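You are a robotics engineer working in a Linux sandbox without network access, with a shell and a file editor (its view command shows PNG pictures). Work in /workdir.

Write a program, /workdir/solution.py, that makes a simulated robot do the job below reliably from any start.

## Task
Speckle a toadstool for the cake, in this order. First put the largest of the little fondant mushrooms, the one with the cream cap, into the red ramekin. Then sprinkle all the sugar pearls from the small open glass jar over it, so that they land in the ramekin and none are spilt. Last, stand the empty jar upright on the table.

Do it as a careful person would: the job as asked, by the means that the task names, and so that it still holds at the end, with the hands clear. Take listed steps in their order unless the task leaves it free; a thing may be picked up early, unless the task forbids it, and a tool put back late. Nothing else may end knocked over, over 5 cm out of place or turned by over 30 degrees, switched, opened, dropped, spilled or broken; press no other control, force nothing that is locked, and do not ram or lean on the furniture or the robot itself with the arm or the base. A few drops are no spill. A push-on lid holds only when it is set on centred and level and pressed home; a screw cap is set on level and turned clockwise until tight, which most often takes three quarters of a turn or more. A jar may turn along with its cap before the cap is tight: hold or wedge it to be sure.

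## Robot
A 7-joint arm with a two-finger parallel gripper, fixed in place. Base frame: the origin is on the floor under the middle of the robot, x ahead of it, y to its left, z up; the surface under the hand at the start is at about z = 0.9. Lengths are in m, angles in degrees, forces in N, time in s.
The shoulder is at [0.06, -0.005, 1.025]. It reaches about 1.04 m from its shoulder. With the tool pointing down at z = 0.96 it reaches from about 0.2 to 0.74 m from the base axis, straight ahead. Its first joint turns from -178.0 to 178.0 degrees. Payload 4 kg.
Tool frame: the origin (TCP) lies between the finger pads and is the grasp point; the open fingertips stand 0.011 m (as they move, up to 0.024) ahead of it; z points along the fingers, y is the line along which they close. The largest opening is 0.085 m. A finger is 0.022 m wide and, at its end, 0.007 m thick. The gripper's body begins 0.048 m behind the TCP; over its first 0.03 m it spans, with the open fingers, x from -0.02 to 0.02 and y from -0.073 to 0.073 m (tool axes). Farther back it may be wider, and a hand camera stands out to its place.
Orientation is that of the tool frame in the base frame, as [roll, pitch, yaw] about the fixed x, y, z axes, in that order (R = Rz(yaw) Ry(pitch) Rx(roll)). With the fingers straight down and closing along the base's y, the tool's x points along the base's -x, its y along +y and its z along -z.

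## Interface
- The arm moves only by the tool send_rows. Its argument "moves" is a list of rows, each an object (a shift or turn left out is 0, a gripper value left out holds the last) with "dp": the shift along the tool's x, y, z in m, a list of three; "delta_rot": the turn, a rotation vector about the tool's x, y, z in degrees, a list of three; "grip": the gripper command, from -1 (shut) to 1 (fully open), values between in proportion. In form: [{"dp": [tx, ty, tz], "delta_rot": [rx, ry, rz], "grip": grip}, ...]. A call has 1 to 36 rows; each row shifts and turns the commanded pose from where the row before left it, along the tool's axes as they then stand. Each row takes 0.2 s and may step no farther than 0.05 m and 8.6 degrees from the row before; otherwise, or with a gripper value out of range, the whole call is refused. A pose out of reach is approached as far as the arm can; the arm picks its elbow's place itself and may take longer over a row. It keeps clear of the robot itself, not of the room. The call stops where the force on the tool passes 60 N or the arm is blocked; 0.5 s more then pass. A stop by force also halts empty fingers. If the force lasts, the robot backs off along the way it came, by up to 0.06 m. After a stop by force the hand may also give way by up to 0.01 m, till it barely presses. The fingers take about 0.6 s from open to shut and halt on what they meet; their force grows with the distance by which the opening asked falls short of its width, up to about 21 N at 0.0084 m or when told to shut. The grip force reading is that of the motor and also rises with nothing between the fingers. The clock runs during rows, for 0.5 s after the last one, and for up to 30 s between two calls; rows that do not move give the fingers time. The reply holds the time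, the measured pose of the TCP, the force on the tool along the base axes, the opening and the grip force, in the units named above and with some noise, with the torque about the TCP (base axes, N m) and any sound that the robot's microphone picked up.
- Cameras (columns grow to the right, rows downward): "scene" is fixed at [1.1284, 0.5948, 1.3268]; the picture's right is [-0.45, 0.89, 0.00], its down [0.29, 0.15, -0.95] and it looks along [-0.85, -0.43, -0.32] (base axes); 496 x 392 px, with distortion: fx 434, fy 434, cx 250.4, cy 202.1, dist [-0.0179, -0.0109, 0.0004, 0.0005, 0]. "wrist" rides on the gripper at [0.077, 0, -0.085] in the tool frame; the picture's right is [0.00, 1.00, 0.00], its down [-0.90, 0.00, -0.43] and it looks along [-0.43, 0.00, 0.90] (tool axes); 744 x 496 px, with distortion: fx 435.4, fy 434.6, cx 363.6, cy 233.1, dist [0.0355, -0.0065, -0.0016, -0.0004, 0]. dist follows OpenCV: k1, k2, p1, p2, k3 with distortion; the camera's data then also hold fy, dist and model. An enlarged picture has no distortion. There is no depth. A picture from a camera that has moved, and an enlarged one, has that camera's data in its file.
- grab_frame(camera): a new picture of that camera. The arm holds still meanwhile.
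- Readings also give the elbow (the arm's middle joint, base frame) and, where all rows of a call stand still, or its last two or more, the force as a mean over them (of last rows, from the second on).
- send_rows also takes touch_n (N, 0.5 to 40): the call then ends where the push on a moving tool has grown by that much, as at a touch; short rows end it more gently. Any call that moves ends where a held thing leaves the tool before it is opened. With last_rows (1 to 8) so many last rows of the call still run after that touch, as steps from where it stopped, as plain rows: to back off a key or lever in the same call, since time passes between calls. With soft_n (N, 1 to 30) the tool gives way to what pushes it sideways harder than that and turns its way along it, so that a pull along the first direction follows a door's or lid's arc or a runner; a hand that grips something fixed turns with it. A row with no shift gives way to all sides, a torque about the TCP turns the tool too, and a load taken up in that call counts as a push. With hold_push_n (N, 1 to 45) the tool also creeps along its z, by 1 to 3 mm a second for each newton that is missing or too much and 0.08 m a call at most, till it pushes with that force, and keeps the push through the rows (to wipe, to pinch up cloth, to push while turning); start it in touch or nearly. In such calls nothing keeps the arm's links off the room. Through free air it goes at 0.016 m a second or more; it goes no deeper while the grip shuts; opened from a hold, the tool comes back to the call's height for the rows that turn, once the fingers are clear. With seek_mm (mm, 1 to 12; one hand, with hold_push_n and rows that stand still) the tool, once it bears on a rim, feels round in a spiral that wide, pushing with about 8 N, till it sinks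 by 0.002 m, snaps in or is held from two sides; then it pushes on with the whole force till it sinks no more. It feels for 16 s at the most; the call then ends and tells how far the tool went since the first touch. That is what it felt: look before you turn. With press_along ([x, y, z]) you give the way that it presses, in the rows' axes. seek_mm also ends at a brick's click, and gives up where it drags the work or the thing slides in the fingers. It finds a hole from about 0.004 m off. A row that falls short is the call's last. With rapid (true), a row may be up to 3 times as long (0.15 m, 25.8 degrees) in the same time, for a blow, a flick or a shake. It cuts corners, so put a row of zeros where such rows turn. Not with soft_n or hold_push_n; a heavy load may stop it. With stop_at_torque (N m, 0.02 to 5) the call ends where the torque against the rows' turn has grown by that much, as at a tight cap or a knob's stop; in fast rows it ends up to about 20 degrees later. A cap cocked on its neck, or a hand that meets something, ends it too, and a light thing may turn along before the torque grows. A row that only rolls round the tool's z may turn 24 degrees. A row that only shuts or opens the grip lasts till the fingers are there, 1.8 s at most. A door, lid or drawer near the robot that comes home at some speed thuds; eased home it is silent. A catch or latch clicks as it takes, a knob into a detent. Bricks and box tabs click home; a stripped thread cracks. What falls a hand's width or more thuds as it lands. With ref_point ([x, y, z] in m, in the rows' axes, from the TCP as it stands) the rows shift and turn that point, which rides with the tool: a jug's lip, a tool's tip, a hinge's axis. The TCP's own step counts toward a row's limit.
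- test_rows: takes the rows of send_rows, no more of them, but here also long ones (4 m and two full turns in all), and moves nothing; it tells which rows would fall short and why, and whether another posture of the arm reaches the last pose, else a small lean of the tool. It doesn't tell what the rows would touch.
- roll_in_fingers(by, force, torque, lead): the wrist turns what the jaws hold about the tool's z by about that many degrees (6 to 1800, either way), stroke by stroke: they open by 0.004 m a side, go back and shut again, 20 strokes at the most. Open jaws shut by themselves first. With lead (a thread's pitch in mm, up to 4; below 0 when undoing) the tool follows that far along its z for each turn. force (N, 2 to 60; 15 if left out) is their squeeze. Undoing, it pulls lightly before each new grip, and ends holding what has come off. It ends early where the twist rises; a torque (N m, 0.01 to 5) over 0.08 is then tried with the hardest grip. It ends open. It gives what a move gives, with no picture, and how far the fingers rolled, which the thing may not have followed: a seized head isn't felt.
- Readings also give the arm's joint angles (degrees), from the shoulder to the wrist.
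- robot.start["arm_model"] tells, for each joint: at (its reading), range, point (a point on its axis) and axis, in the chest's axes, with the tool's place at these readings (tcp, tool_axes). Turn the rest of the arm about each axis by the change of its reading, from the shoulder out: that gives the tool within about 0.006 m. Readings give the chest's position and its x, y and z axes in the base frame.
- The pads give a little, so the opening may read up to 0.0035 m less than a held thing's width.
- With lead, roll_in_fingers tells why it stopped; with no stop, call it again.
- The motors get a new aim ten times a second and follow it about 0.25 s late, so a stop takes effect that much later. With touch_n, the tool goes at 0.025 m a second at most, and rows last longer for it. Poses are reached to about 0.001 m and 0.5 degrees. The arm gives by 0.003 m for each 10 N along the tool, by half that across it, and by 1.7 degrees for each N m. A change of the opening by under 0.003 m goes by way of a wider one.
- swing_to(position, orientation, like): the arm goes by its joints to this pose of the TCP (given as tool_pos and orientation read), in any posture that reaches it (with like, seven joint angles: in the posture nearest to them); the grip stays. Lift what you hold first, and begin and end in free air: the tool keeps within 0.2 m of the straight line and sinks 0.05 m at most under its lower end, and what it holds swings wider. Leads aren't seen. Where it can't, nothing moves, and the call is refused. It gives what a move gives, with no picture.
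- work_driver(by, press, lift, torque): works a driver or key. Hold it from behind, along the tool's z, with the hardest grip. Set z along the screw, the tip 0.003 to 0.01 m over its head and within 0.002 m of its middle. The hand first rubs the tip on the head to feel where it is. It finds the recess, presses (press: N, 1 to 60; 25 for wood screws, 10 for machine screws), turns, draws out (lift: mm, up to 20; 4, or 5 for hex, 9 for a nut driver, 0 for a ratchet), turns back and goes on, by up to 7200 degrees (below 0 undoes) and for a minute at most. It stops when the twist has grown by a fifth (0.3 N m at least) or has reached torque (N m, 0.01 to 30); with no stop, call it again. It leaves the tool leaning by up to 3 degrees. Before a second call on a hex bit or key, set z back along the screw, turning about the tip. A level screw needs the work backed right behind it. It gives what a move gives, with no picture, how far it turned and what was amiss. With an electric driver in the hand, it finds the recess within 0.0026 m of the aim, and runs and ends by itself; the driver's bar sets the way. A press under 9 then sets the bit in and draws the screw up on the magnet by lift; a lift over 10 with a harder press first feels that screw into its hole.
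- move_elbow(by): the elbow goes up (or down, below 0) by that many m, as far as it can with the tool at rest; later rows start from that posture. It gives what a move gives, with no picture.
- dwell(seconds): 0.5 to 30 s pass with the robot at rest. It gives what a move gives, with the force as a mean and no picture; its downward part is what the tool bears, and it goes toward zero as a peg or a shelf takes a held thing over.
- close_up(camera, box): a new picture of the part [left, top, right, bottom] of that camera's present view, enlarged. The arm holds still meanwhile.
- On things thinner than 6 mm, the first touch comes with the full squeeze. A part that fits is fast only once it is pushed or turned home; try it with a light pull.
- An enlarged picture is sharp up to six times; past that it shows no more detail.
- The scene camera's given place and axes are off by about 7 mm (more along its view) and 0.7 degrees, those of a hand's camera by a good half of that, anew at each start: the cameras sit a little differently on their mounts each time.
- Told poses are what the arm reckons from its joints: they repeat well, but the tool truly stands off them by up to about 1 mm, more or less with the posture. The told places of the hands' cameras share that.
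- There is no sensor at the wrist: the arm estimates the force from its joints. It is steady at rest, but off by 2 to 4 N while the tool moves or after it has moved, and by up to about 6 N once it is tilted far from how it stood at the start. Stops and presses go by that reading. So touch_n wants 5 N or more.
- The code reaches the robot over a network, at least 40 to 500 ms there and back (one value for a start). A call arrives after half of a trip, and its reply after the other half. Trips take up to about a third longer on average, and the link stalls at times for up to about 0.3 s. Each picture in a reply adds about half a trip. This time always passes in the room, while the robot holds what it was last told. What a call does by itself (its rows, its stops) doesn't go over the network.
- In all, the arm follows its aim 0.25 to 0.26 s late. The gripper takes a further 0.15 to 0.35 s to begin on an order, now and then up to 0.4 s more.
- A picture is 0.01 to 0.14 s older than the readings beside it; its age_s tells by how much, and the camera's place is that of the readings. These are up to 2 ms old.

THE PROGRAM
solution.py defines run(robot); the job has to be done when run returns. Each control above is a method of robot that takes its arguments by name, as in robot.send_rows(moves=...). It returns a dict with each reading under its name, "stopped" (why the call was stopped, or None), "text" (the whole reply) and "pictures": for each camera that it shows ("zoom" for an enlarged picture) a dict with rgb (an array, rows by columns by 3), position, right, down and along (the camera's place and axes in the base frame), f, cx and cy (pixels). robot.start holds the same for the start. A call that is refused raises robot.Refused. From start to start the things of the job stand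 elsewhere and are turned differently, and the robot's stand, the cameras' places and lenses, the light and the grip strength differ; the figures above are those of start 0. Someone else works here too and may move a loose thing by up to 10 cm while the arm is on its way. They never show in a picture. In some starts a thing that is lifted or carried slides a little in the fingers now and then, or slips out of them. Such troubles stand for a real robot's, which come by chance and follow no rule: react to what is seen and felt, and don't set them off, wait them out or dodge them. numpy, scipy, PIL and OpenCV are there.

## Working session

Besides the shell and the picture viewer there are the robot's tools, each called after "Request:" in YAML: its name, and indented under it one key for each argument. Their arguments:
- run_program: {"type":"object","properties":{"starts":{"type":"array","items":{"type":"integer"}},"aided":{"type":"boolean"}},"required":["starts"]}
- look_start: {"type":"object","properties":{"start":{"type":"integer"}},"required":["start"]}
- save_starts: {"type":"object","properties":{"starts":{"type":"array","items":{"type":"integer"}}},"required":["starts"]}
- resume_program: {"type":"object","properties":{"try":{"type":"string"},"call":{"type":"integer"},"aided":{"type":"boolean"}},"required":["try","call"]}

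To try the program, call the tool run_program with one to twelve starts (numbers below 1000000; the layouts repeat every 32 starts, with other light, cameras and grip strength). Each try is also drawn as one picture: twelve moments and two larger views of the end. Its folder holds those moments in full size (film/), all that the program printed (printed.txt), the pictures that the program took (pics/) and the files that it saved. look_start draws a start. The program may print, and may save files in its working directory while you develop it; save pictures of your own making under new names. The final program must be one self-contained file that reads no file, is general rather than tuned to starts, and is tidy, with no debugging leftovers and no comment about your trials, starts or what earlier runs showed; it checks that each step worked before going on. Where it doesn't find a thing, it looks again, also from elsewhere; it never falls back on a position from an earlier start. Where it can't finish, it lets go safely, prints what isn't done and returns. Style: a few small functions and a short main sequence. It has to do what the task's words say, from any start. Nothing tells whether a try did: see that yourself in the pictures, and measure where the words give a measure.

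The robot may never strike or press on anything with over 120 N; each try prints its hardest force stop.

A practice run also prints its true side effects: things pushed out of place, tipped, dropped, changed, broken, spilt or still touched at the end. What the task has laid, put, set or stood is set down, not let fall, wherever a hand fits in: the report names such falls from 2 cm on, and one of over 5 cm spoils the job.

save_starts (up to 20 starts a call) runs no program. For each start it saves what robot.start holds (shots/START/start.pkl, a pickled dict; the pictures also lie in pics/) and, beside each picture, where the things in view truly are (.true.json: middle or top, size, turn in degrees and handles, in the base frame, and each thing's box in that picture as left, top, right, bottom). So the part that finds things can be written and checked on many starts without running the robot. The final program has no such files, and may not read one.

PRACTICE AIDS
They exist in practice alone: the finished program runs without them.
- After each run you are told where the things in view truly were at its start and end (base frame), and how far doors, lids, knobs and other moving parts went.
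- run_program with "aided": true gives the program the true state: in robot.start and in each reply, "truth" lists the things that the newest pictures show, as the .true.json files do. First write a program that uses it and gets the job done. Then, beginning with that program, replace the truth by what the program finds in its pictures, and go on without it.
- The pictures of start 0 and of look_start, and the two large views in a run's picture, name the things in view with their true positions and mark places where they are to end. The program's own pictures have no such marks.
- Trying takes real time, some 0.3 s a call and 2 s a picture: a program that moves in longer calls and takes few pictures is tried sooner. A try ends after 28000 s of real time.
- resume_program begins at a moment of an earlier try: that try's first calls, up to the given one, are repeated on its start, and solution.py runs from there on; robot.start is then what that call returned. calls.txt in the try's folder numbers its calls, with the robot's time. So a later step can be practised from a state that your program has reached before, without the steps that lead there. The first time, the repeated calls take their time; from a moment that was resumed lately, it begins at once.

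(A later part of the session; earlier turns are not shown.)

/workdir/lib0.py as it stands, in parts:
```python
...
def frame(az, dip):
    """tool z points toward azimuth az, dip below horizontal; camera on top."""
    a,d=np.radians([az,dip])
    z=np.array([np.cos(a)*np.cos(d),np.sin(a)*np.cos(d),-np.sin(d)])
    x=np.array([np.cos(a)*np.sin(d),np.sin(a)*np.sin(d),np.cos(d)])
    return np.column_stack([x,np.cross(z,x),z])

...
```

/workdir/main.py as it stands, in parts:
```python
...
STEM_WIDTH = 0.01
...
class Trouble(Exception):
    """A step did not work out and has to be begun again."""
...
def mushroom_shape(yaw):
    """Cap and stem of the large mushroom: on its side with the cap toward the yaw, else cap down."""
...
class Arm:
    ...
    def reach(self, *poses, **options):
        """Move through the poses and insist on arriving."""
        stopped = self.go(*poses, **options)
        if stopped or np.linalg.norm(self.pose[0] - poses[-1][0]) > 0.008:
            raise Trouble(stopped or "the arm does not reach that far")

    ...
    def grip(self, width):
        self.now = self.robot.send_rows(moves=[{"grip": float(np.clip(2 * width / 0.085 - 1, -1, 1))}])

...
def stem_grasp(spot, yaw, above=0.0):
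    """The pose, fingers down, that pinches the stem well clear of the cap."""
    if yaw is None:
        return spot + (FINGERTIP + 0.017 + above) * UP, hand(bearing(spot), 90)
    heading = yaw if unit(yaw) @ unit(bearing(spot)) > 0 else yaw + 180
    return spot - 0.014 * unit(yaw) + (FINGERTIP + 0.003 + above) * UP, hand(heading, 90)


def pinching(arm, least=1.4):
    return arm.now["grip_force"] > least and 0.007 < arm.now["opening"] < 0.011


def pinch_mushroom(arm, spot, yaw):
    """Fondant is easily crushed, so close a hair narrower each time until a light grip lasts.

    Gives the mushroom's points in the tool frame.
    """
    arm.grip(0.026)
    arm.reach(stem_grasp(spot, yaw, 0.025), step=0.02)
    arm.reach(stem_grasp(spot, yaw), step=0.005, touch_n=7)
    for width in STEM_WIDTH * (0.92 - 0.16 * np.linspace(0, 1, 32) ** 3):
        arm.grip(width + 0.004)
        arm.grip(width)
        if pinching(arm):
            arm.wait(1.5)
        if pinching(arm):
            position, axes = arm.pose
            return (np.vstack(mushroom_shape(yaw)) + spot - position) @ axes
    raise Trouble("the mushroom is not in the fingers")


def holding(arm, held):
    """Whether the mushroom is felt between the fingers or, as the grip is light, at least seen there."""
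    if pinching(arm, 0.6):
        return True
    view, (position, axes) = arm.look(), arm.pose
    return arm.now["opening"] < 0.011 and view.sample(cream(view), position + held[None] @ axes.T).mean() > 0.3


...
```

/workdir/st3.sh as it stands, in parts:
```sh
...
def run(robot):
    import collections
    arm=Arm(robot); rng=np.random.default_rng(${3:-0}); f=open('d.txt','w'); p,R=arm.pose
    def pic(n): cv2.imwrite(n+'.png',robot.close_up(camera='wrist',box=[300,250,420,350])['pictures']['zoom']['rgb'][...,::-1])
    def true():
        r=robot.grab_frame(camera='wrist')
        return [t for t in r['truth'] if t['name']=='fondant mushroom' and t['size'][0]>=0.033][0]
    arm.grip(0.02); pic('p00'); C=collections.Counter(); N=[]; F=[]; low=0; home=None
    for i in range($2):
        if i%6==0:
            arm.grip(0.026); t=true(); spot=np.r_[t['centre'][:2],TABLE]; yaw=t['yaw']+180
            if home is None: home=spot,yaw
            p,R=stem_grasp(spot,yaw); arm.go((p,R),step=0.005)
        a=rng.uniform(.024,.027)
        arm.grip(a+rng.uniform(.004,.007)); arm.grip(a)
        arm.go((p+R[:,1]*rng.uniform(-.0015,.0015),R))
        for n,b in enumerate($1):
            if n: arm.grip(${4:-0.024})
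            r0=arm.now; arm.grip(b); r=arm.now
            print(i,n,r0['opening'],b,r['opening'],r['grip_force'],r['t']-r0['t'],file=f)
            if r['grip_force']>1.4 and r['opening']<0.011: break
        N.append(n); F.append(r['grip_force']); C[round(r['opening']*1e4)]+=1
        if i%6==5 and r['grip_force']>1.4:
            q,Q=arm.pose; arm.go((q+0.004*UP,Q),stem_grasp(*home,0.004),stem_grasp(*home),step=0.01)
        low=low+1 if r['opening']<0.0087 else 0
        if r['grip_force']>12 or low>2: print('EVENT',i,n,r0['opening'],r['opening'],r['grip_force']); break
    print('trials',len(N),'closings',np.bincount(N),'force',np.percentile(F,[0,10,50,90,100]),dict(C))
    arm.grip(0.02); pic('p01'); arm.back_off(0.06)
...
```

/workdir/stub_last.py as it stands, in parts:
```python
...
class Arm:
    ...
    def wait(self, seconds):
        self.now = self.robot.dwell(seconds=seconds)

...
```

Request:
resume_program:
  try: "028_start1029"
  call: 29
  aided: true

```text
start 1029: the program ran to its end; ended at 243 s after 141 calls; force stops 0; side effects: fondant mushroom broken; picture: runs/064_start1029/film.png
truly, at the start (base frame, m): fondant mushroom middle [0.506, -0.044, 0.913], turned -150.0 degrees; ramekin middle [0.605, 0.324, 0.923], turned -135.0 degrees; open jar of sugar pearls middle [0.32, -0.069, 0.942], turned 93.0 degrees; work table top [0.509, 0.325, 0.9], turned 135.0 degrees; ganache lump middle [0.347, 0.054, 0.921], turned -173.0 degrees; chocolatey teaspoon middle [0.395, 0.044, 0.924], turned 119.0 degrees; fine paintbrush middle [0.49, -0.092, 0.904], turned -170.0 degrees; paint plate middle [0.341, 0.124, 0.91], turned 135.0 degrees; fondant mushroom middle [0.545, -0.057, 0.907], turned 155.0 degrees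; fondant mushroom middle [0.56, -0.024, 0.908], turned -39.0 degrees; white chocolate button middle [0.556, 0.0, 0.904], turned 135.0 degrees; phone side button middle [0.466, -0.209, 0.905], slid to -0.0 (shut 0.0, open 0.001); blue plunger middle [0.607, -0.064, 0.931], slid to -0.0 (shut 0.0, open 0.005); white chocolate button middle [0.571, -0.003, 0.904], turned 135.0 degrees; white chocolate chunk middle [0.181, 0.038, 0.906], turned 147.0 degrees; white chocolate button middle [0.581, 0.026, 0.904], turned 135.0 degrees
truly, at the end (base frame, m): fondant mushroom middle [0.508, -0.042, 0.913], turned -147.0 degrees; ramekin middle [0.605, 0.324, 0.923], turned -135.0 degrees; open jar of sugar pearls middle [0.32, -0.069, 0.942], turned 93.0 degrees; work table top [0.509, 0.325, 0.9], turned 135.0 degrees; fine paintbrush middle [0.49, -0.092, 0.904], turned -170.0 degrees; fondant mushroom middle [0.545, -0.057, 0.907], turned 155.0 degrees; fondant mushroom middle [0.56, -0.024, 0.908], turned -39.0 degrees; white chocolate button middle [0.556, 0.0, 0.904], turned 135.0 degrees; white chocolate button middle [0.571, -0.003, 0.904], turned 135.0 degrees; blue plunger middle [0.607, -0.064, 0.931], slid to -0.0 (shut 0.0, open 0.005); white chocolate button middle [0.588, -0.005, 0.904], turned 135.0 degrees; fondant mushroom middle [0.592, -0.116, 0.91], turned -21.0 degrees; flower plunger mould middle [0.607, -0.064, 0.913], turned 135.0 degrees; white chocolate button middle [0.602, -0.015, 0.904], turned 135.0 degrees; white chocolate button middle [0.581, 0.026, 0.904], turned 135.0 degrees; chocolatey teaspoon middle [0.395, 0.044, 0.924], turned 119.0 degrees
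truly, parts that move: phone side button slides from 0 (shut) to 1 (open) mm: -0 at the start, -0 to -0 on the way, -0 at the end; blue plunger slides from 0 (shut) to 5 (open) mm: -0 at the start, -0 to -0 on the way, -0 at the end
EVENT 17 4 0.0244 0.0079 19.4
trials 18 closings [5 5 4 3 1] force [ 1.5   1.71  3.5   4.57 19.4 ] {92: 17, 79: 1}
```

```bash
cd /workdir; awk '{printf "%s.%s %.1f>%.1f=%.1f/%.1f | ", $1,$2,$3*1000,$4*1000,$5*1000,$6; if(NR%6==0)print ""}' runs/064_start1029/d.txt; echo; echo; awk 'NR<=130{printf "%.1f>%.1f/%.1f | ", $2*1000,$5*1000,$6; if(NR%10==0)print ""}' runs/062_start1029/d.txt
```

```text
0.0 26.4>9.2=9.2/1.3 | 0.1 24.1>9.0=9.2/2.9 | 1.0 24.1>9.2=9.2/3.2 | 2.0 26.1>9.2=9.9/0.0 | 2.1 24.1>9.0=9.2/3.6 | 3.0 26.7>9.2=9.9/0.1 | 
3.1 24.1>9.0=9.2/4.0 | 4.0 26.7>9.2=9.9/0.0 | 4.1 24.1>9.0=9.9/0.0 | 4.2 24.1>8.8=9.2/4.1 | 5.0 24.8>9.2=9.9/0.1 | 5.1 24.1>9.0=9.9/0.0 | 
5.2 24.1>8.8=9.6/0.0 | 5.3 23.8>8.6=9.2/5.2 | 6.0 24.8>9.2=9.6/0.1 | 6.1 23.8>9.0=9.6/0.4 | 6.2 24.4>8.8=9.2/1.5 | 7.0 24.4>9.2=9.2/1.8 | 
8.0 26.1>9.2=9.2/3.2 | 9.0 27.1>9.2=9.9/0.1 | 9.1 24.1>9.0=9.2/3.4 | 10.0 26.1>9.2=9.9/0.2 | 10.1 24.1>9.0=9.9/0.0 | 10.2 24.1>8.8=9.2/3.8 | 
11.0 26.1>9.2=9.9/0.0 | 11.1 24.1>9.0=9.9/0.0 | 11.2 24.1>8.8=9.6/0.1 | 11.3 23.8>8.6=9.2/4.1 | 12.0 26.1>9.2=9.6/0.0 | 12.1 23.8>9.0=9.6/0.1 | 
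12.2 23.8>8.8=9.6/0.8 | 12.3 24.4>8.6=9.2/1.5 | 13.0 25.1>9.2=9.2/3.2 | 14.0 26.1>9.2=9.2/3.2 | 15.0 26.7>9.2=9.9/0.0 | 15.1 24.1>9.0=9.2/4.3 | 
16.0 24.1>9.2=9.9/0.1 | 16.1 24.1>9.0=9.9/0.1 | 16.2 24.1>8.8=9.2/4.3 | 17.0 24.8>9.2=9.9/0.1 | 17.1 24.1>9.0=9.6/0.0 | 17.2 23.8>8.8=9.6/0.0 | 
17.3 23.8>8.6=9.6/0.7 | 17.4 24.4>8.4=7.9/19.4 | 

24.1>9.2/2.5 | 20.5>9.6/1.3 | 23.1>9.2/1.9 | 25.1>9.2/2.8 | 25.1>9.2/3.2 | 20.8>9.9/0.1 | 22.1>9.9/0.1 | 20.8>9.9/0.0 | 24.1>9.9/0.0 | 26.1>9.9/0.1 | 
24.1>9.9/0.1 | 24.1>9.9/0.0 | 22.8>9.9/0.0 | 22.1>9.9/0.0 | 24.1>9.9/0.0 | 24.8>9.9/0.2 | 21.1>9.9/0.0 | 21.1>9.2/1.5 | 22.4>9.2/2.1 | 24.4>9.6/0.6 | 
22.4>9.2/1.6 | 23.1>9.2/2.3 | 21.5>9.6/1.1 | 20.5>9.2/2.3 | 22.4>9.6/0.8 | 22.4>9.2/1.4 | 25.7>9.6/0.8 | 23.8>9.6/1.5 | 22.4>9.2/2.1 | 25.1>9.2/2.4 | 
26.1>9.2/3.5 | 24.8>9.9/0.1 | 20.8>9.9/0.1 | 25.1>9.9/0.0 | 24.8>9.9/0.0 | 22.8>9.9/0.0 | 20.1>9.9/0.1 | 20.1>9.9/0.0 | 25.1>9.9/0.1 | 20.1>9.9/0.1 | 
22.1>9.9/0.3 | 23.1>9.2/3.0 | 25.1>9.9/0.0 | 22.1>9.9/0.1 | 25.1>9.9/0.1 | 22.8>9.6/0.1 | 25.7>9.6/0.0 | 23.8>9.6/0.1 | 22.4>9.6/0.9 | 25.1>9.6/2.3 | 
20.5>9.2/1.8 | 24.1>9.2/2.4 | 26.1>9.9/0.0 | 20.1>9.9/0.2 | 23.1>9.9/0.1 | 22.1>9.9/0.1 | 24.8>9.9/0.1 | 26.4>9.2/2.2 | 25.1>9.2/2.9 | 26.1>9.9/0.1 | 
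24.8>9.9/0.1 | 24.1>9.9/0.0 | 22.1>9.9/0.1 | 24.1>9.9/0.0 | 22.8>9.9/0.0 | 24.1>9.9/0.1 | 26.1>9.9/0.0 | 20.8>9.9/0.0 | 24.1>9.9/0.0 | 20.1>9.9/0.0 | 
20.8>9.9/0.1 | 24.1>9.9/0.1 | 24.8>9.9/0.1 | 24.8>9.2/4.0 | 20.8>9.6/0.1 | 23.8>9.6/0.0 | 23.8>9.6/1.1 | 22.4>9.6/1.3 | 20.5>9.2/2.0 | 25.1>9.2/2.5 | 
21.1>9.2/1.8 | 23.1>9.2/2.9 | 24.1>9.9/0.1 | 25.1>9.2/2.8 | 26.1>9.9/0.0 | 22.8>9.9/0.1 | 24.1>9.9/0.0 | 21.5>9.6/0.0 | 22.8>9.6/0.5 | 20.5>9.6/0.5 | 
24.4>9.2/1.7 | 24.1>9.2/3.2 | 24.8>9.9/0.1 | 26.1>9.9/0.1 | 26.1>9.9/0.1 | 24.4>9.6/1.8 | 23.1>9.2/1.5 | 20.1>9.2/3.1 | 22.8>9.2/4.0 | 26.1>9.6/0.1 | 
25.1>9.2/1.9 | 24.1>9.2/2.7 | 22.8>9.9/0.0 | 21.5>9.6/0.1 | 24.8>9.2/0.1 | 20.8>9.6/0.0 | 21.5>8.9/0.1 | 22.8>9.9/0.1 | 24.1>9.9/0.0 | 24.1>9.9/0.1 | 
26.1>9.9/0.0 | 20.5>8.9/0.0 | 24.4>9.2/0.0 | 23.1>8.3/0.1 | 24.4>9.2/0.1 | 20.1>9.9/0.0 | 22.1>9.9/0.1 | 20.8>9.9/0.0 | 21.1>8.9/0.2 | 25.7>9.6/0.1 | 
24.4>9.2/0.2 | 21.1>8.3/0.1 | 23.1>8.9/0.0 | 20.8>9.2/0.0 | 21.1>8.9/0.1 | 24.8>9.6/0.0 | 22.8>9.6/0.1 | 21.5>9.2/0.0 | 25.1>8.3/0.0 | 22.4>9.2/0.1 | 
```

```bash
cd /workdir; sh st3.sh "0.00885-0.00125*np.linspace(-0.6,1,40)**3" 180 0 0.022; cut -c1-300 runs/046_start19/printed.txt runs/046_start26/printed.txt
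```

```text
strength 0/16.6
x22:92/1.6>1.5 21:92/1.6>1.1 9:92/1.8>1.9 18:92/1.5>1.5 xx21:92/2.1>1.5 7:92/2.4>1.8 x21:92/2.0>1.3 0:92/1.6>1.9 x23:92/1.9>2.1 16:92/1.6>1.7 0:92/2.0>2.2 0:92/1.5>1.6 16:92/2.3>1.8 x21:92/1.5>1.6 xx23:92/2.4>1.9 xx19:92/1.9>1.8 0:92/1.9>2.4 x24:92/1.6>2.4 xxx23:92/1.5>1.5 xx21:92/1.5>1.5 0:92/1.6>1
strength 0/32.8
9:91/1.8>1.9 16:91/3.7>3.5 17:91/3.4>3.7 1:91/2.8>2.9 4:91/3.1>2.8 0:91/3.5>3.1 x5:91/2.1>2.2 14:91/1.8>2.1 xx25:91/2.8>2.9 17:91/2.9>2.7 11:91/3.4>3.7 2:91/1.8>2.5 19:91/2.5>2.2 0:91/3.1>2.9 17:91/2.0>2.5 22:91/3.3>3.0 21:91/3.0>3.3 x19:91/1.7>1.6 15:91/1.5>0.9 16:91/1.9>2.1 x19:91/1.7>2.1 0:91/3.5
```

Request:
resume_program:
  try: "028_start1029"
  call: 29
  aided: true

```text
start 1029: the program ran to its end; ended at 2109 s after 1513 calls; force stops 0; side effects: none; picture: runs/065_start1029/film.png
truly, at the start (base frame, m): fondant mushroom middle [0.506, -0.044, 0.913], turned -150.0 degrees; ramekin middle [0.605, 0.324, 0.923], turned -135.0 degrees; open jar of sugar pearls middle [0.32, -0.069, 0.942], turned 93.0 degrees; work table top [0.509, 0.325, 0.9], turned 135.0 degrees; ganache lump middle [0.347, 0.054, 0.921], turned -173.0 degrees; chocolatey teaspoon middle [0.395, 0.044, 0.924], turned 119.0 degrees; fine paintbrush middle [0.49, -0.092, 0.904], turned -170.0 degrees; paint plate middle [0.341, 0.124, 0.91], turned 135.0 degrees; fondant mushroom middle [0.545, -0.057, 0.907], turned 155.0 degrees; fondant mushroom middle [0.56, -0.024, 0.908], turned -39.0 degrees; white chocolate button middle [0.556, 0.0, 0.904], turned 135.0 degrees; phone side button middle [0.466, -0.209, 0.905], slid to -0.0 (shut 0.0, open 0.001); blue plunger middle [0.607, -0.064, 0.931], slid to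 -0.0 (shut 0.0, open 0.005); white chocolate button middle [0.571, -0.003, 0.904], turned 135.0 degrees; white chocolate chunk middle [0.181, 0.038, 0.906], turned 147.0 degrees; white chocolate button middle [0.581, 0.026, 0.904], turned 135.0 degrees
truly, at the end (base frame, m): fondant mushroom middle [0.507, -0.043, 0.913], turned -146.0 degrees; ramekin middle [0.605, 0.324, 0.923], turned -135.0 degrees; open jar of sugar pearls middle [0.32, -0.069, 0.942], turned 93.0 degrees; work table top [0.509, 0.325, 0.9], turned 135.0 degrees; fine paintbrush middle [0.49, -0.092, 0.904], turned -170.0 degrees; fondant mushroom middle [0.545, -0.057, 0.907], turned 155.0 degrees; fondant mushroom middle [0.56, -0.023, 0.908], turned -39.0 degrees; white chocolate button middle [0.556, 0.0, 0.904], turned 135.0 degrees; white chocolate button middle [0.571, -0.003, 0.904], turned 134.0 degrees; blue plunger middle [0.606, -0.064, 0.931], slid to -0.0 (shut 0.0, open 0.005); white chocolate button middle [0.588, -0.005, 0.904], turned 135.0 degrees; fondant mushroom middle [0.592, -0.116, 0.91], turned -21.0 degrees; flower plunger mould middle [0.607, -0.064, 0.913], turned 135.0 degrees; white chocolate button middle [0.602, -0.015, 0.904], turned 135.0 degrees; white chocolate button middle [0.581, 0.026, 0.904], turned 135.0 degrees; chocolatey teaspoon middle [0.395, 0.044, 0.924], turned 119.0 degrees
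truly, parts that move: phone side button slides from 0 (shut) to 1 (open) mm: -0 at the start, -0 to -0 on the way, -0 at the end; blue plunger slides from 0 (shut) to 5 (open) mm: -0 at the start, -0 to -0 on the way, -0 at the end
trials 180 closings [93  9 28  3 16 10 11  5  2  2  0  1] force [1.5  1.8  2.95 4.   4.4 ] {92: 178, 96: 2}
```

```bash
cd /workdir; python - <<'EOF'
s=open('st3.sh').read()
s=s.replace("            if r['grip_force']>1.4 and r['opening']<0.011: break\n","            if 12>r['grip_force']>1.4 and r['opening']<0.011: arm.wait(1.5); r=arm.now\n            if r['grip_force']>1.4 and r['opening']<0.011: break\n")
open('st3.sh','w').write(s)
EOF
sh st3.sh "0.00885-0.00125*np.linspace(-0.6,1,40)**3" 120 1 0.022
```

```text
(no output)
```

Request:
resume_program:
  try: "048_start1052"
  call: 29
  aided: true

```text
start 1052: the program ran to its end; ended at 1845 s after 1022 calls; force stops 0; side effects: none; picture: runs/066_start1052/film.png
truly, at the start (base frame, m): fondant mushroom middle [0.511, 0.273, 0.913], turned 75.0 degrees; ramekin middle [0.691, -0.146, 0.923], turned 152.0 degrees; open jar of sugar pearls middle [0.703, 0.438, 0.942], turned -91.0 degrees; work table top [0.77, 0.01, 0.9], turned 0.0 degrees; grey fondant lump middle [0.271, 0.034, 0.914], turned 0.0 degrees; silicone leaf mould middle [0.332, 0.115, 0.908]; baking paper sheet middle [0.382, 0.12, 0.9], its own corners [[0.219, -0.07, 0.9], [0.545, -0.07, 0.904], [0.545, 0.31, 0.9], [0.219, 0.31, 0.9]], 100% lying open; cling film scrap middle [0.492, 0.106, 0.903], its own corners [[0.473, 0.065, 0.906], [0.537, 0.109, 0.901], [0.507, 0.146, 0.907], [0.447, 0.104, 0.907]], 92% lying open; blue plunger middle [0.426, 0.216, 0.931], slid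 to -0.0 (shut 0.0, open 0.005); white chocolate button middle [0.463, 0.185, 0.904], turned 0.0 degrees; white chocolate button middle [0.507, 0.171, 0.904], turned 0.0 degrees; white chocolate button middle [0.481, 0.188, 0.904], turned 0.0 degrees; white chocolate button middle [0.451, 0.202, 0.904], turned 0.0 degrees; flower plunger mould middle [0.426, 0.216, 0.913], turned 0.0 degrees; white chocolate button middle [0.494, 0.198, 0.904], turned 0.0 degrees; fondant acorn middle [0.331, 0.229, 0.906], turned 0.0 degrees
truly, at the end (base frame, m): fondant mushroom middle [0.51, 0.272, 0.913], turned 78.0 degrees; ramekin middle [0.691, -0.146, 0.923], turned 152.0 degrees; open jar of sugar pearls middle [0.703, 0.438, 0.942], turned -91.0 degrees; work table top [0.77, 0.01, 0.9], turned 0.0 degrees; fine paintbrush middle [0.488, 0.319, 0.904], turned 55.0 degrees; fondant mushroom middle [0.475, 0.255, 0.907], turned 20.0 degrees; fondant mushroom middle [0.487, 0.221, 0.908], turned -174.0 degrees; white chocolate button middle [0.507, 0.207, 0.904], turned 0.0 degrees; white chocolate button middle [0.494, 0.198, 0.904], turned 0.0 degrees; white chocolate button middle [0.481, 0.188, 0.904], turned 0.0 degrees; fondant mushroom middle [0.399, 0.263, 0.91], turned -156.0 degrees; flower plunger mould middle [0.426, 0.216, 0.913], turned 0.0 degrees; white chocolate button middle [0.463, 0.185, 0.904], turned 0.0 degrees; white chocolate button middle [0.507, 0.171, 0.904], turned 0.0 degrees; chocolatey teaspoon middle [0.652, 0.289, 0.924], turned -16.0 degrees; phone middle [0.38, 0.398, 0.905], turned -7.0 degrees
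truly, parts that move: blue plunger slides from 0 (shut) to 5 (open) mm: -0 at the start, -0 to -0 on the way, -0 at the end
trials 120 closings [73 16 11  7  5  2  2  0  1  0  0  1  2] force [1.5 1.5 1.8 2.1 2.6] {92: 119, 95: 1}
```

```bash
cd /workdir; cp main.py main_v2.py; python - <<'EOF'
s=open('main.py').read()
old=s[s.index('def pinch_mushroom'):s.index('def holding')]
new='''def pinch_mushroom(arm, spot, yaw):
    """Fondant is easily crushed, so ask for barely less than the stem's width until a light grip lasts.

    Short strokes overshoot, so each closing starts well open. Gives the mushroom's points in the tool frame.
    """
    arm.grip(0.026)
    arm.reach(stem_grasp(spot, yaw, 0.025), step=0.02)
    arm.reach(stem_grasp(spot, yaw), step=0.005, touch_n=7)
    for width in STEM_WIDTH * (0.885 - 0.125 * np.linspace(-0.6, 1, 40) ** 3):
        arm.grip(width)
        if pinching(arm):
            arm.wait(1.5)
        if pinching(arm):
            position, axes = arm.pose
            return (np.vstack(mushroom_shape(yaw)) + spot - position) @ axes
        arm.grip(0.022)
    raise Trouble("the mushroom is not in the fingers")


'''
open('main.py','w').write(s.replace(old,new))
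EOF
diff main_v2.py main.py; cp main.py solution.py; python -c "import ast;ast.parse(open('/workdir/solution.py').read())"; md5sum main.py solution.py
```

```text
471c471
<     """Fondant is easily crushed, so close a hair narrower each time until a light grip lasts.
---
>     """Fondant is easily crushed, so ask for barely less than the stem's width until a light grip lasts.
473c473
<     Gives the mushroom's points in the tool frame.
---
>     Short strokes overshoot, so each closing starts well open. Gives the mushroom's points in the tool frame.
478,479c478
<     for width in STEM_WIDTH * (0.92 - 0.16 * np.linspace(0, 1, 32) ** 3):
<         arm.grip(width + 0.004)
---
>     for width in STEM_WIDTH * (0.885 - 0.125 * np.linspace(-0.6, 1, 40) ** 3):
485a485
>         arm.grip(0.022)
7aa88746ffab4624c79bca2431cc92e5  main.py
7aa88746ffab4624c79bca2431cc92e5  solution.py
```

Request:
run_program:
  starts: [1041,1044,1045,1046,1048,1049,1051,1053,1054,1055,1061,1084]

```text
start 1041: the simulator could not run this start; take another

start 1044: the simulator could not run this start; take another

start 1045: the simulator could not run this start; take another

start 1046: the program ran to its end; ended at 244 s after 156 calls; force stops 0; side effects: none; picture: runs/067_start1046/film.png
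truly, at the start (base frame, m): fondant mushroom middle [0.506, 0.098, 0.913], turned -150.0 degrees; ramekin middle [0.669, 0.424, 0.923], turned -8.0 degrees; open jar of sugar pearls middle [0.27, 0.089, 0.942], turned -53.0 degrees; work table top [0.509, 0.467, 0.9], turned 135.0 degrees; ganache lump middle [0.347, 0.196, 0.921], turned -173.0 degrees; fine paintbrush middle [0.49, 0.049, 0.904], turned -170.0 degrees; chocolatey teaspoon middle [0.395, 0.185, 0.924], turned 119.0 degrees; phone side button middle [0.466, -0.067, 0.905], slid to -0.0 (shut 0.0, open 0.001); fondant mushroom middle [0.545, 0.085, 0.907], turned 155.0 degrees; fondant mushroom middle [0.56, 0.118, 0.908], turned -39.0 degrees; phone middle [0.511, -0.083, 0.905], turned 128.0 degrees; blue plunger middle [0.607, 0.078, 0.931], slid to -0.0 (shut 0.0, open 0.005); white chocolate button middle [0.556, 0.141, 0.904], turned 135.0 degrees; paint plate middle [0.341, 0.265, 0.91], turned 135.0 degrees; fondant mushroom middle [0.592, 0.025, 0.91], turned -21.0 degrees; white chocolate button middle [0.571, 0.138, 0.904], turned 135.0 degrees
truly, at the end (base frame, m): fondant mushroom middle [0.703, 0.514, 0.921], turned -138.0 degrees; ramekin middle [0.698, 0.515, 0.923], turned -9.0 degrees; open jar of sugar pearls middle [0.682, 0.375, 0.942], turned -95.0 degrees; work table top [0.509, 0.467, 0.9], turned 135.0 degrees; unpainted meringue drop middle [0.383, 0.504, 0.909], turned 144.0 degrees; cling film scrap middle [0.638, 0.202, 0.903], its own corners [[0.68, 0.218, 0.906], [0.603, 0.232, 0.901], [0.598, 0.185, 0.907], [0.671, 0.172, 0.907]], 92% lying open; unpainted meringue mushroom cap middle [0.38, 0.544, 0.91], turned 133.0 degrees; unpainted meringue drop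 middle [0.344, 0.469, 0.909], turned 144.0 degrees; unpainted meringue mushroom cap middle [0.338, 0.52, 0.911], turned 139.0 degrees; white chocolate button middle [0.581, 0.167, 0.904], turned 135.0 degrees; meringue stem middle [0.312, 0.487, 0.908], turned 137.0 degrees; unpainted meringue drop middle [0.331, 0.564, 0.91], turned 145.0 degrees; unpainted meringue mushroom cap middle [0.297, 0.44, 0.91], turned 137.0 degrees; unpainted meringue drop middle [0.308, 0.559, 0.91], turned 143.0 degrees; paint plate middle [0.341, 0.265, 0.91], turned 135.0 degrees; chocolatey teaspoon middle [0.395, 0.185, 0.924], turned 119.0 degrees
truly, parts that move: phone side button slides from 0 (shut) to 1 (open) mm: -0 at the start, -0 to -0 on the way, -0 at the end; blue plunger slides from 0 (shut) to 5 (open) mm: -0 at the start, -0 to -0 on the way, -0 at the end

start 1048: the simulator could not run this start; take another

start 1049: the program ran to its end; ended at 338 s after 215 calls; force stops 0; side effects: fondant mushroom broken; picture: runs/067_start1049/film.png
truly, at the start (base frame, m): fondant mushroom middle [0.542, -0.009, 0.913], turned -150.0 degrees; ramekin middle [0.53, 0.344, 0.923], turned -124.0 degrees; open jar of sugar pearls middle [0.561, 0.145, 0.942], turned 54.0 degrees; work table top [0.544, 0.361, 0.9], turned 135.0 degrees; wide paintbrush middle [0.249, 0.247, 0.909], turned 63.0 degrees; unpainted meringue drop middle [0.225, 0.268, 0.912], turned 143.0 degrees; unpainted meringue drop middle [0.276, 0.269, 0.909], turned 146.0 degrees; unpainted meringue drop middle [0.257, 0.313, 0.909], turned 147.0 degrees; unpainted meringue drop middle [0.26, 0.228, 0.91], turned 131.0 degrees; meringue stem middle [0.242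, 0.321, 0.906], turned 139.0 degrees; unpainted meringue drop middle [0.189, 0.297, 0.91], turned 137.0 degrees; pink painted meringue drop middle [0.182, 0.269, 0.912], turned 131.0 degrees; unpainted meringue drop middle [0.244, 0.369, 0.912], turned 123.0 degrees; unpainted meringue drop middle [0.278, 0.358, 0.908], turned 129.0 degrees; meringue stem middle [0.173, 0.24, 0.909], turned 141.0 degrees; unpainted meringue drop middle [0.185, 0.328, 0.908], turned 130.0 degrees
truly, at the end (base frame, m): fondant mushroom middle [0.531, 0.351, 0.912], turned -142.0 degrees; ramekin middle [0.502, 0.272, 0.923], turned -120.0 degrees; open jar of sugar pearls middle [0.561, 0.145, 0.942], turned 54.0 degrees; work table top [0.544, 0.361, 0.9], turned 135.0 degrees; fondant acorn middle [0.7, -0.104, 0.906], turned 135.0 degrees; fondant bracket fungus middle [0.714, -0.149, 0.903], turned 135.0 degrees; fondant bracket fungus middle [0.749, -0.159, 0.903], turned 135.0 degrees; blue plunger middle [0.642, -0.028, 0.931], slid to -0.0 (shut 0.0, open 0.005); toothpick middle [0.686, -0.204, 0.901], turned -149.0 degrees; fondant mushroom middle [0.628, -0.081, 0.91], turned -21.0 degrees; silicone leaf mould middle [0.78, -0.023, 0.908]; flower plunger mould middle [0.642, -0.028, 0.913], turned 135.0 degrees; baking paper sheet middle [0.741, 0.009, 0.9], its own corners [[0.991, 0.028, 0.9], [0.76, 0.258, 0.904], [0.491, -0.011, 0.9], [0.722, -0.241, 0.9]], 100% lying open; white chocolate button middle [0.634, -0.001, 0.904], turned 135.0 degrees; white chocolate button middle [0.638, 0.02, 0.904], turned 135.0 degrees; fondant mushroom middle [0.58, -0.021, 0.907], turned 155.0 degrees
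truly, parts that move: phone side button slides from 0 (shut) to 1 (open) mm: -0 at the start, -0 to -0 on the way, -0 at the end; blue plunger slides from 0 (shut) to 5 (open) mm: -0 at the start, -0 to -0 on the way, -0 at the end
Attempt 1: the arm does not reach that far
Attempt 2: the arm does not reach that far
Attempt 3: the mushroom is not to be seen
Attempt 4: the mushroom is not to be seen
Attempt 5: the arm does not reach that far
Not done: the mushroom is not in the ramekin and the pearls are not poured.

start 1051: the simulator could not run this start; take another

start 1053: the simulator could not run this start; take another

start 1054: the program ran to its end; ended at 225 s after 145 calls; force stops 0; side effects: none; picture: runs/067_start1054/film.png
truly, at the start (base frame, m): fondant mushroom middle [0.577, 0.027, 0.913], turned -150.0 degrees; ramekin middle [0.595, 0.337, 0.923], turned 113.0 degrees; open jar of sugar pearls middle [0.38, 0.032, 0.942], turned 127.0 degrees; work table top [0.58, 0.396, 0.9], turned 135.0 degrees; unpainted meringue drop middle [0.295, 0.263, 0.91], turned 131.0 degrees; wide paintbrush middle [0.284, 0.283, 0.909], turned 63.0 degrees; unpainted meringue drop middle [0.261, 0.304, 0.912], turned 143.0 degrees; unpainted meringue drop middle [0.311, 0.305, 0.909], turned 146.0 degrees; meringue stem middle [0.209, 0.276, 0.909], turned 141.0 degrees; pink painted meringue drop middle [0.217, 0.304, 0.912], turned 131.0 degrees; unpainted meringue drop middle [0.293, 0.348, 0.909], turned 147.0 degrees; unpainted meringue drop middle [0.224, 0.333, 0.91], turned 137.0 degrees; meringue stem middle [0.277, 0.356, 0.906], turned 139.0 degrees; yellow painted meringue drop middle [0.171, 0.305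, 0.915], turned 138.0 degrees; paint plate middle [0.412, 0.194, 0.91], turned 135.0 degrees; unpainted meringue drop middle [0.22, 0.363, 0.908], turned 130.0 degrees
truly, at the end (base frame, m): fondant mushroom middle [0.6, 0.33, 0.921], turned -142.0 degrees; ramekin middle [0.595, 0.337, 0.923], turned 113.0 degrees; open jar of sugar pearls middle [0.69, 0.257, 0.942], turned 108.0 degrees; work table top [0.58, 0.396, 0.9], turned 135.0 degrees; paint plate middle [0.412, 0.194, 0.91], turned 135.0 degrees; chocolatey teaspoon middle [0.466, 0.115, 0.924], turned 119.0 degrees; unpainted meringue drop middle [0.415, 0.399, 0.909], turned 144.0 degrees; ganache lump middle [0.418, 0.125, 0.921], turned -173.0 degrees; unpainted meringue mushroom cap middle [0.368, 0.37, 0.91], turned 137.0 degrees; unpainted meringue drop middle [0.453, 0.433, 0.909], turned 144.0 degrees; meringue stem middle [0.382, 0.417, 0.908], turned 137.0 degrees; unpainted meringue drop middle [0.311, 0.305, 0.909], turned 146.0 degrees; unpainted meringue mushroom cap middle [0.409, 0.449, 0.911], turned 139.0 degrees; unpainted meringue mushroom cap middle [0.45, 0.473, 0.91], turned 133.0 degrees; unpainted meringue drop middle [0.295, 0.263, 0.91], turned 131.0 degrees; wide paintbrush middle [0.284, 0.283, 0.909], turned 63.0 degrees
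truly, parts that move: phone side button slides from 0 (shut) to 1 (open) mm: -0 at the start, -0 to -0 on the way, -0 at the end; blue plunger slides from 0 (shut) to 5 (open) mm: -0 at the start, -0 to -0 on the way, -0 at the end

start 1055: the program ran to its end; ended at 237 s after 147 calls; force stops 0; side effects: none; picture: runs/067_start1055/film.png
truly, at the start (base frame, m): fondant mushroom middle [0.542, -0.009, 0.913], turned -150.0 degrees; ramekin middle [0.713, 0.334, 0.923], turned 151.0 degrees; open jar of sugar pearls middle [0.325, -0.006, 0.942], turned 55.0 degrees; work table top [0.544, 0.361, 0.9], turned 135.0 degrees; ganache lump middle [0.382, 0.089, 0.921], turned -173.0 degrees; chocolatey teaspoon middle [0.431, 0.079, 0.924], turned 119.0 degrees; fine paintbrush middle [0.526, -0.057, 0.904], turned -170.0 degrees; phone side button middle [0.502, -0.173, 0.905], slid to -0.0 (shut 0.0, open 0.001); white chocolate chunk middle [0.216, 0.073, 0.906], turned 147.0 degrees; phone middle [0.546, -0.189, 0.905], turned 128.0 degrees; fondant mushroom middle [0.58, -0.021, 0.907], turned 155.0 degrees; paint plate middle [0.376, 0.159, 0.91], turned 135.0 degrees; fondant mushroom middle [0.595, 0.012, 0.908], turned -39.0 degrees; white chocolate button middle [0.591, 0.035, 0.904], turned 135.0 degrees; blue plunger middle [0.642, -0.028, 0.931], slid to -0.0 (shut 0.0, open 0.005); fondant mushroom middle [0.628, -0.081, 0.91], turned -21.0 degrees
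truly, at the end (base frame, m): fondant mushroom middle [0.717, 0.33, 0.921], turned -151.0 degrees; ramekin middle [0.713, 0.334, 0.923], turned 151.0 degrees; open jar of sugar pearls middle [0.668, 0.222, 0.942], turned 35.0 degrees; work table top [0.544, 0.361, 0.9], turned 135.0 degrees; cling film scrap middle [0.673, 0.096, 0.903], its own corners [[0.716, 0.112, 0.906], [0.639, 0.126, 0.901], [0.634, 0.078, 0.907], [0.707, 0.066, 0.907]], 92% lying open; white chocolate button middle [0.617, 0.061, 0.904], turned 135.0 degrees; unpainted meringue mushroom cap middle [0.415, 0.438, 0.91], turned 133.0 degrees; white chocolate button middle [0.591, 0.035, 0.904], turned 135.0 degrees; white chocolate button middle [0.606, 0.032, 0.904], turned 135.0 degrees; white chocolate button middle [0.623, 0.03, 0.904], turned 135.0 degrees; chocolatey teaspoon middle [0.431, 0.079, 0.924], turned 119.0 degrees; white chocolate button middle [0.638, 0.02, 0.904], turned 135.0 degrees; fondant mushroom middle [0.595, 0.012, 0.908], turned -39.0 degrees; paint plate middle [0.376, 0.159, 0.91], turned 135.0 degrees; unpainted meringue mushroom cap middle [0.374, 0.414, 0.911], turned 139.0 degrees; unpainted meringue mushroom cap middle [0.333, 0.334, 0.91], turned 137.0 degrees
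truly, parts that move: phone side button slides from 0 (shut) to 1 (open) mm: -0 at the start, -0 to -0 on the way, -0 at the end; blue plunger slides from 0 (shut) to 5 (open) mm: -0 at the start, -0 to -0 on the way, -0 at the end

start 1061: the program ran to its end; ended at 234 s after 153 calls; force stops 0; side effects: none; picture: runs/067_start1061/film.png
truly, at the start (base frame, m): fondant mushroom middle [0.506, -0.044, 0.913], turned -150.0 degrees; ramekin middle [0.605, 0.324, 0.923], turned -135.0 degrees; open jar of sugar pearls middle [0.32, -0.069, 0.942], turned 93.0 degrees; work table top [0.509, 0.325, 0.9], turned 135.0 degrees; ganache lump middle [0.347, 0.054, 0.921], turned -173.0 degrees; chocolatey teaspoon middle [0.395, 0.044, 0.924], turned 119.0 degrees; paint plate middle [0.341, 0.124, 0.91], turned 135.0 degrees; unpainted meringue drop middle [0.241, 0.234, 0.909], turned 146.0 degrees; wide paintbrush middle [0.214, 0.212, 0.909], turned 63.0 degrees; white chocolate chunk middle [0.181, 0.038, 0.906], turned 147.0 degrees; unpainted meringue mushroom cap middle [0.297, 0.299, 0.91], turned 137.0 degrees; unpainted meringue drop middle [0.19, 0.233, 0.912], turned 143.0 degrees; unpainted meringue drop middle [0.344, 0.328, 0.909], turned 144.0 degrees; white chocolate button middle [0.556, 0.0, 0.904], turned 135.0 degrees; fondant mushroom middle [0.56, -0.024, 0.908], turned -39.0 degrees; fine paintbrush middle [0.49, -0.092, 0.904], turned -170.0 degrees
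truly, at the end (base frame, m): fondant mushroom middle [0.609, 0.319, 0.921], turned -142.0 degrees; ramekin middle [0.605, 0.324, 0.923], turned -135.0 degrees; open jar of sugar pearls middle [0.709, 0.257, 0.942], turned 87.0 degrees; work table top [0.509, 0.325, 0.9], turned 135.0 degrees; unpainted meringue drop middle [0.344, 0.328, 0.909], turned 144.0 degrees; unpainted meringue mushroom cap middle [0.38, 0.403, 0.91], turned 133.0 degrees; unpainted meringue mushroom cap middle [0.338, 0.379, 0.911], turned 139.0 degrees; unpainted meringue mushroom cap middle [0.297, 0.299, 0.91], turned 137.0 degrees; paint plate middle [0.341, 0.124, 0.91], turned 135.0 degrees; chocolatey teaspoon middle [0.395, 0.044, 0.924], turned 119.0 degrees; unpainted meringue drop middle [0.331, 0.423, 0.91], turned 145.0 degrees; cling film scrap middle [0.638, 0.061, 0.903], its own corners [[0.68, 0.077, 0.906], [0.603, 0.09, 0.901], [0.598, 0.043, 0.907], [0.671, 0.03, 0.907]], 92% lying open; unpainted meringue drop middle [0.308, 0.417, 0.91], turned 143.0 degrees; white chocolate button middle [0.581, 0.026, 0.904], turned 135.0 degrees; unpainted meringue mushroom cap middle [0.273, 0.372, 0.91], turned 125.0 degrees; ganache lump middle [0.347, 0.054, 0.921], turned -173.0 degrees
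truly, parts that move: blue plunger slides from 0 (shut) to 5 (open) mm: -0 at the start, -0 to -0 on the way, -0 at the end; phone side button slides from 0 (shut) to 1 (open) mm: -0 at the start, -0 to -0 on the way, -0 at the end

start 1084: the program ran to its end; ended at 306 s after 192 calls; force stops 0; side effects: none; picture: runs/067_start1084/film.png
truly, at the start (base frame, m): fondant mushroom middle [0.511, 0.273, 0.913], turned 75.0 degrees; ramekin middle [0.691, -0.146, 0.923], turned 152.0 degrees; open jar of sugar pearls middle [0.703, 0.438, 0.942], turned -91.0 degrees; work table top [0.77, 0.01, 0.9], turned 0.0 degrees; grey fondant lump middle [0.271, 0.034, 0.914], turned 0.0 degrees; silicone leaf mould middle [0.332, 0.115, 0.908]; baking paper sheet middle [0.382, 0.12, 0.9], its own corners [[0.219, -0.07, 0.9], [0.545, -0.07, 0.904], [0.545, 0.31, 0.9], [0.219, 0.31, 0.9]], 100% lying open
truly, at the end (base frame, m): fondant mushroom middle [0.69, -0.143, 0.921], turned -5.0 degrees; ramekin middle [0.691, -0.146, 0.923], turned 152.0 degrees; open jar of sugar pearls middle [0.76, -0.047, 0.942], turned -138.0 degrees; work table top [0.77, 0.01, 0.9], turned 0.0 degrees; cling film scrap middle [0.493, 0.104, 0.907], its own corners [[0.473, 0.064, 0.905], [0.538, 0.107, 0.908], [0.509, 0.145, 0.91], [0.448, 0.104, 0.907]], 93% lying open; white chocolate button middle [0.503, 0.165, 0.904], turned 3.0 degrees; baking paper sheet middle [0.379, 0.116, 0.9], its own corners [[0.214, -0.072, 0.9], [0.54, -0.076, 0.904], [0.544, 0.304, 0.9], [0.218, 0.308, 0.9]], 100% lying open; white chocolate button middle [0.478, 0.182, 0.904], turned -1.0 degrees; white chocolate button middle [0.461, 0.18, 0.904], turned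 0.0 degrees; white chocolate button middle [0.503, 0.2, 0.904], turned 1.0 degrees; silicone leaf mould middle [0.329, 0.111, 0.908]; grey fondant lump middle [0.266, 0.03, 0.914], turned -1.0 degrees; fondant mushroom middle [0.485, 0.215, 0.908], turned -174.0 degrees; unpainted meringue drop middle [0.885, 0.073, 0.909], turned 9.0 degrees; blue plunger middle [0.424, 0.212, 0.931], slid to -0.0 (shut 0.0, open 0.005); flower plunger mould middle [0.424, 0.212, 0.913], turned -1.0 degrees
truly, parts that move: blue plunger slides from 0 (shut) to 5 (open) mm: -0 at the start, -0 to -0 on the way, -0 at the end; phone side button slides from 0 (shut) to 1 (open) mm: -0 at the start, -0 to -0 on the way, -0 at the end
```

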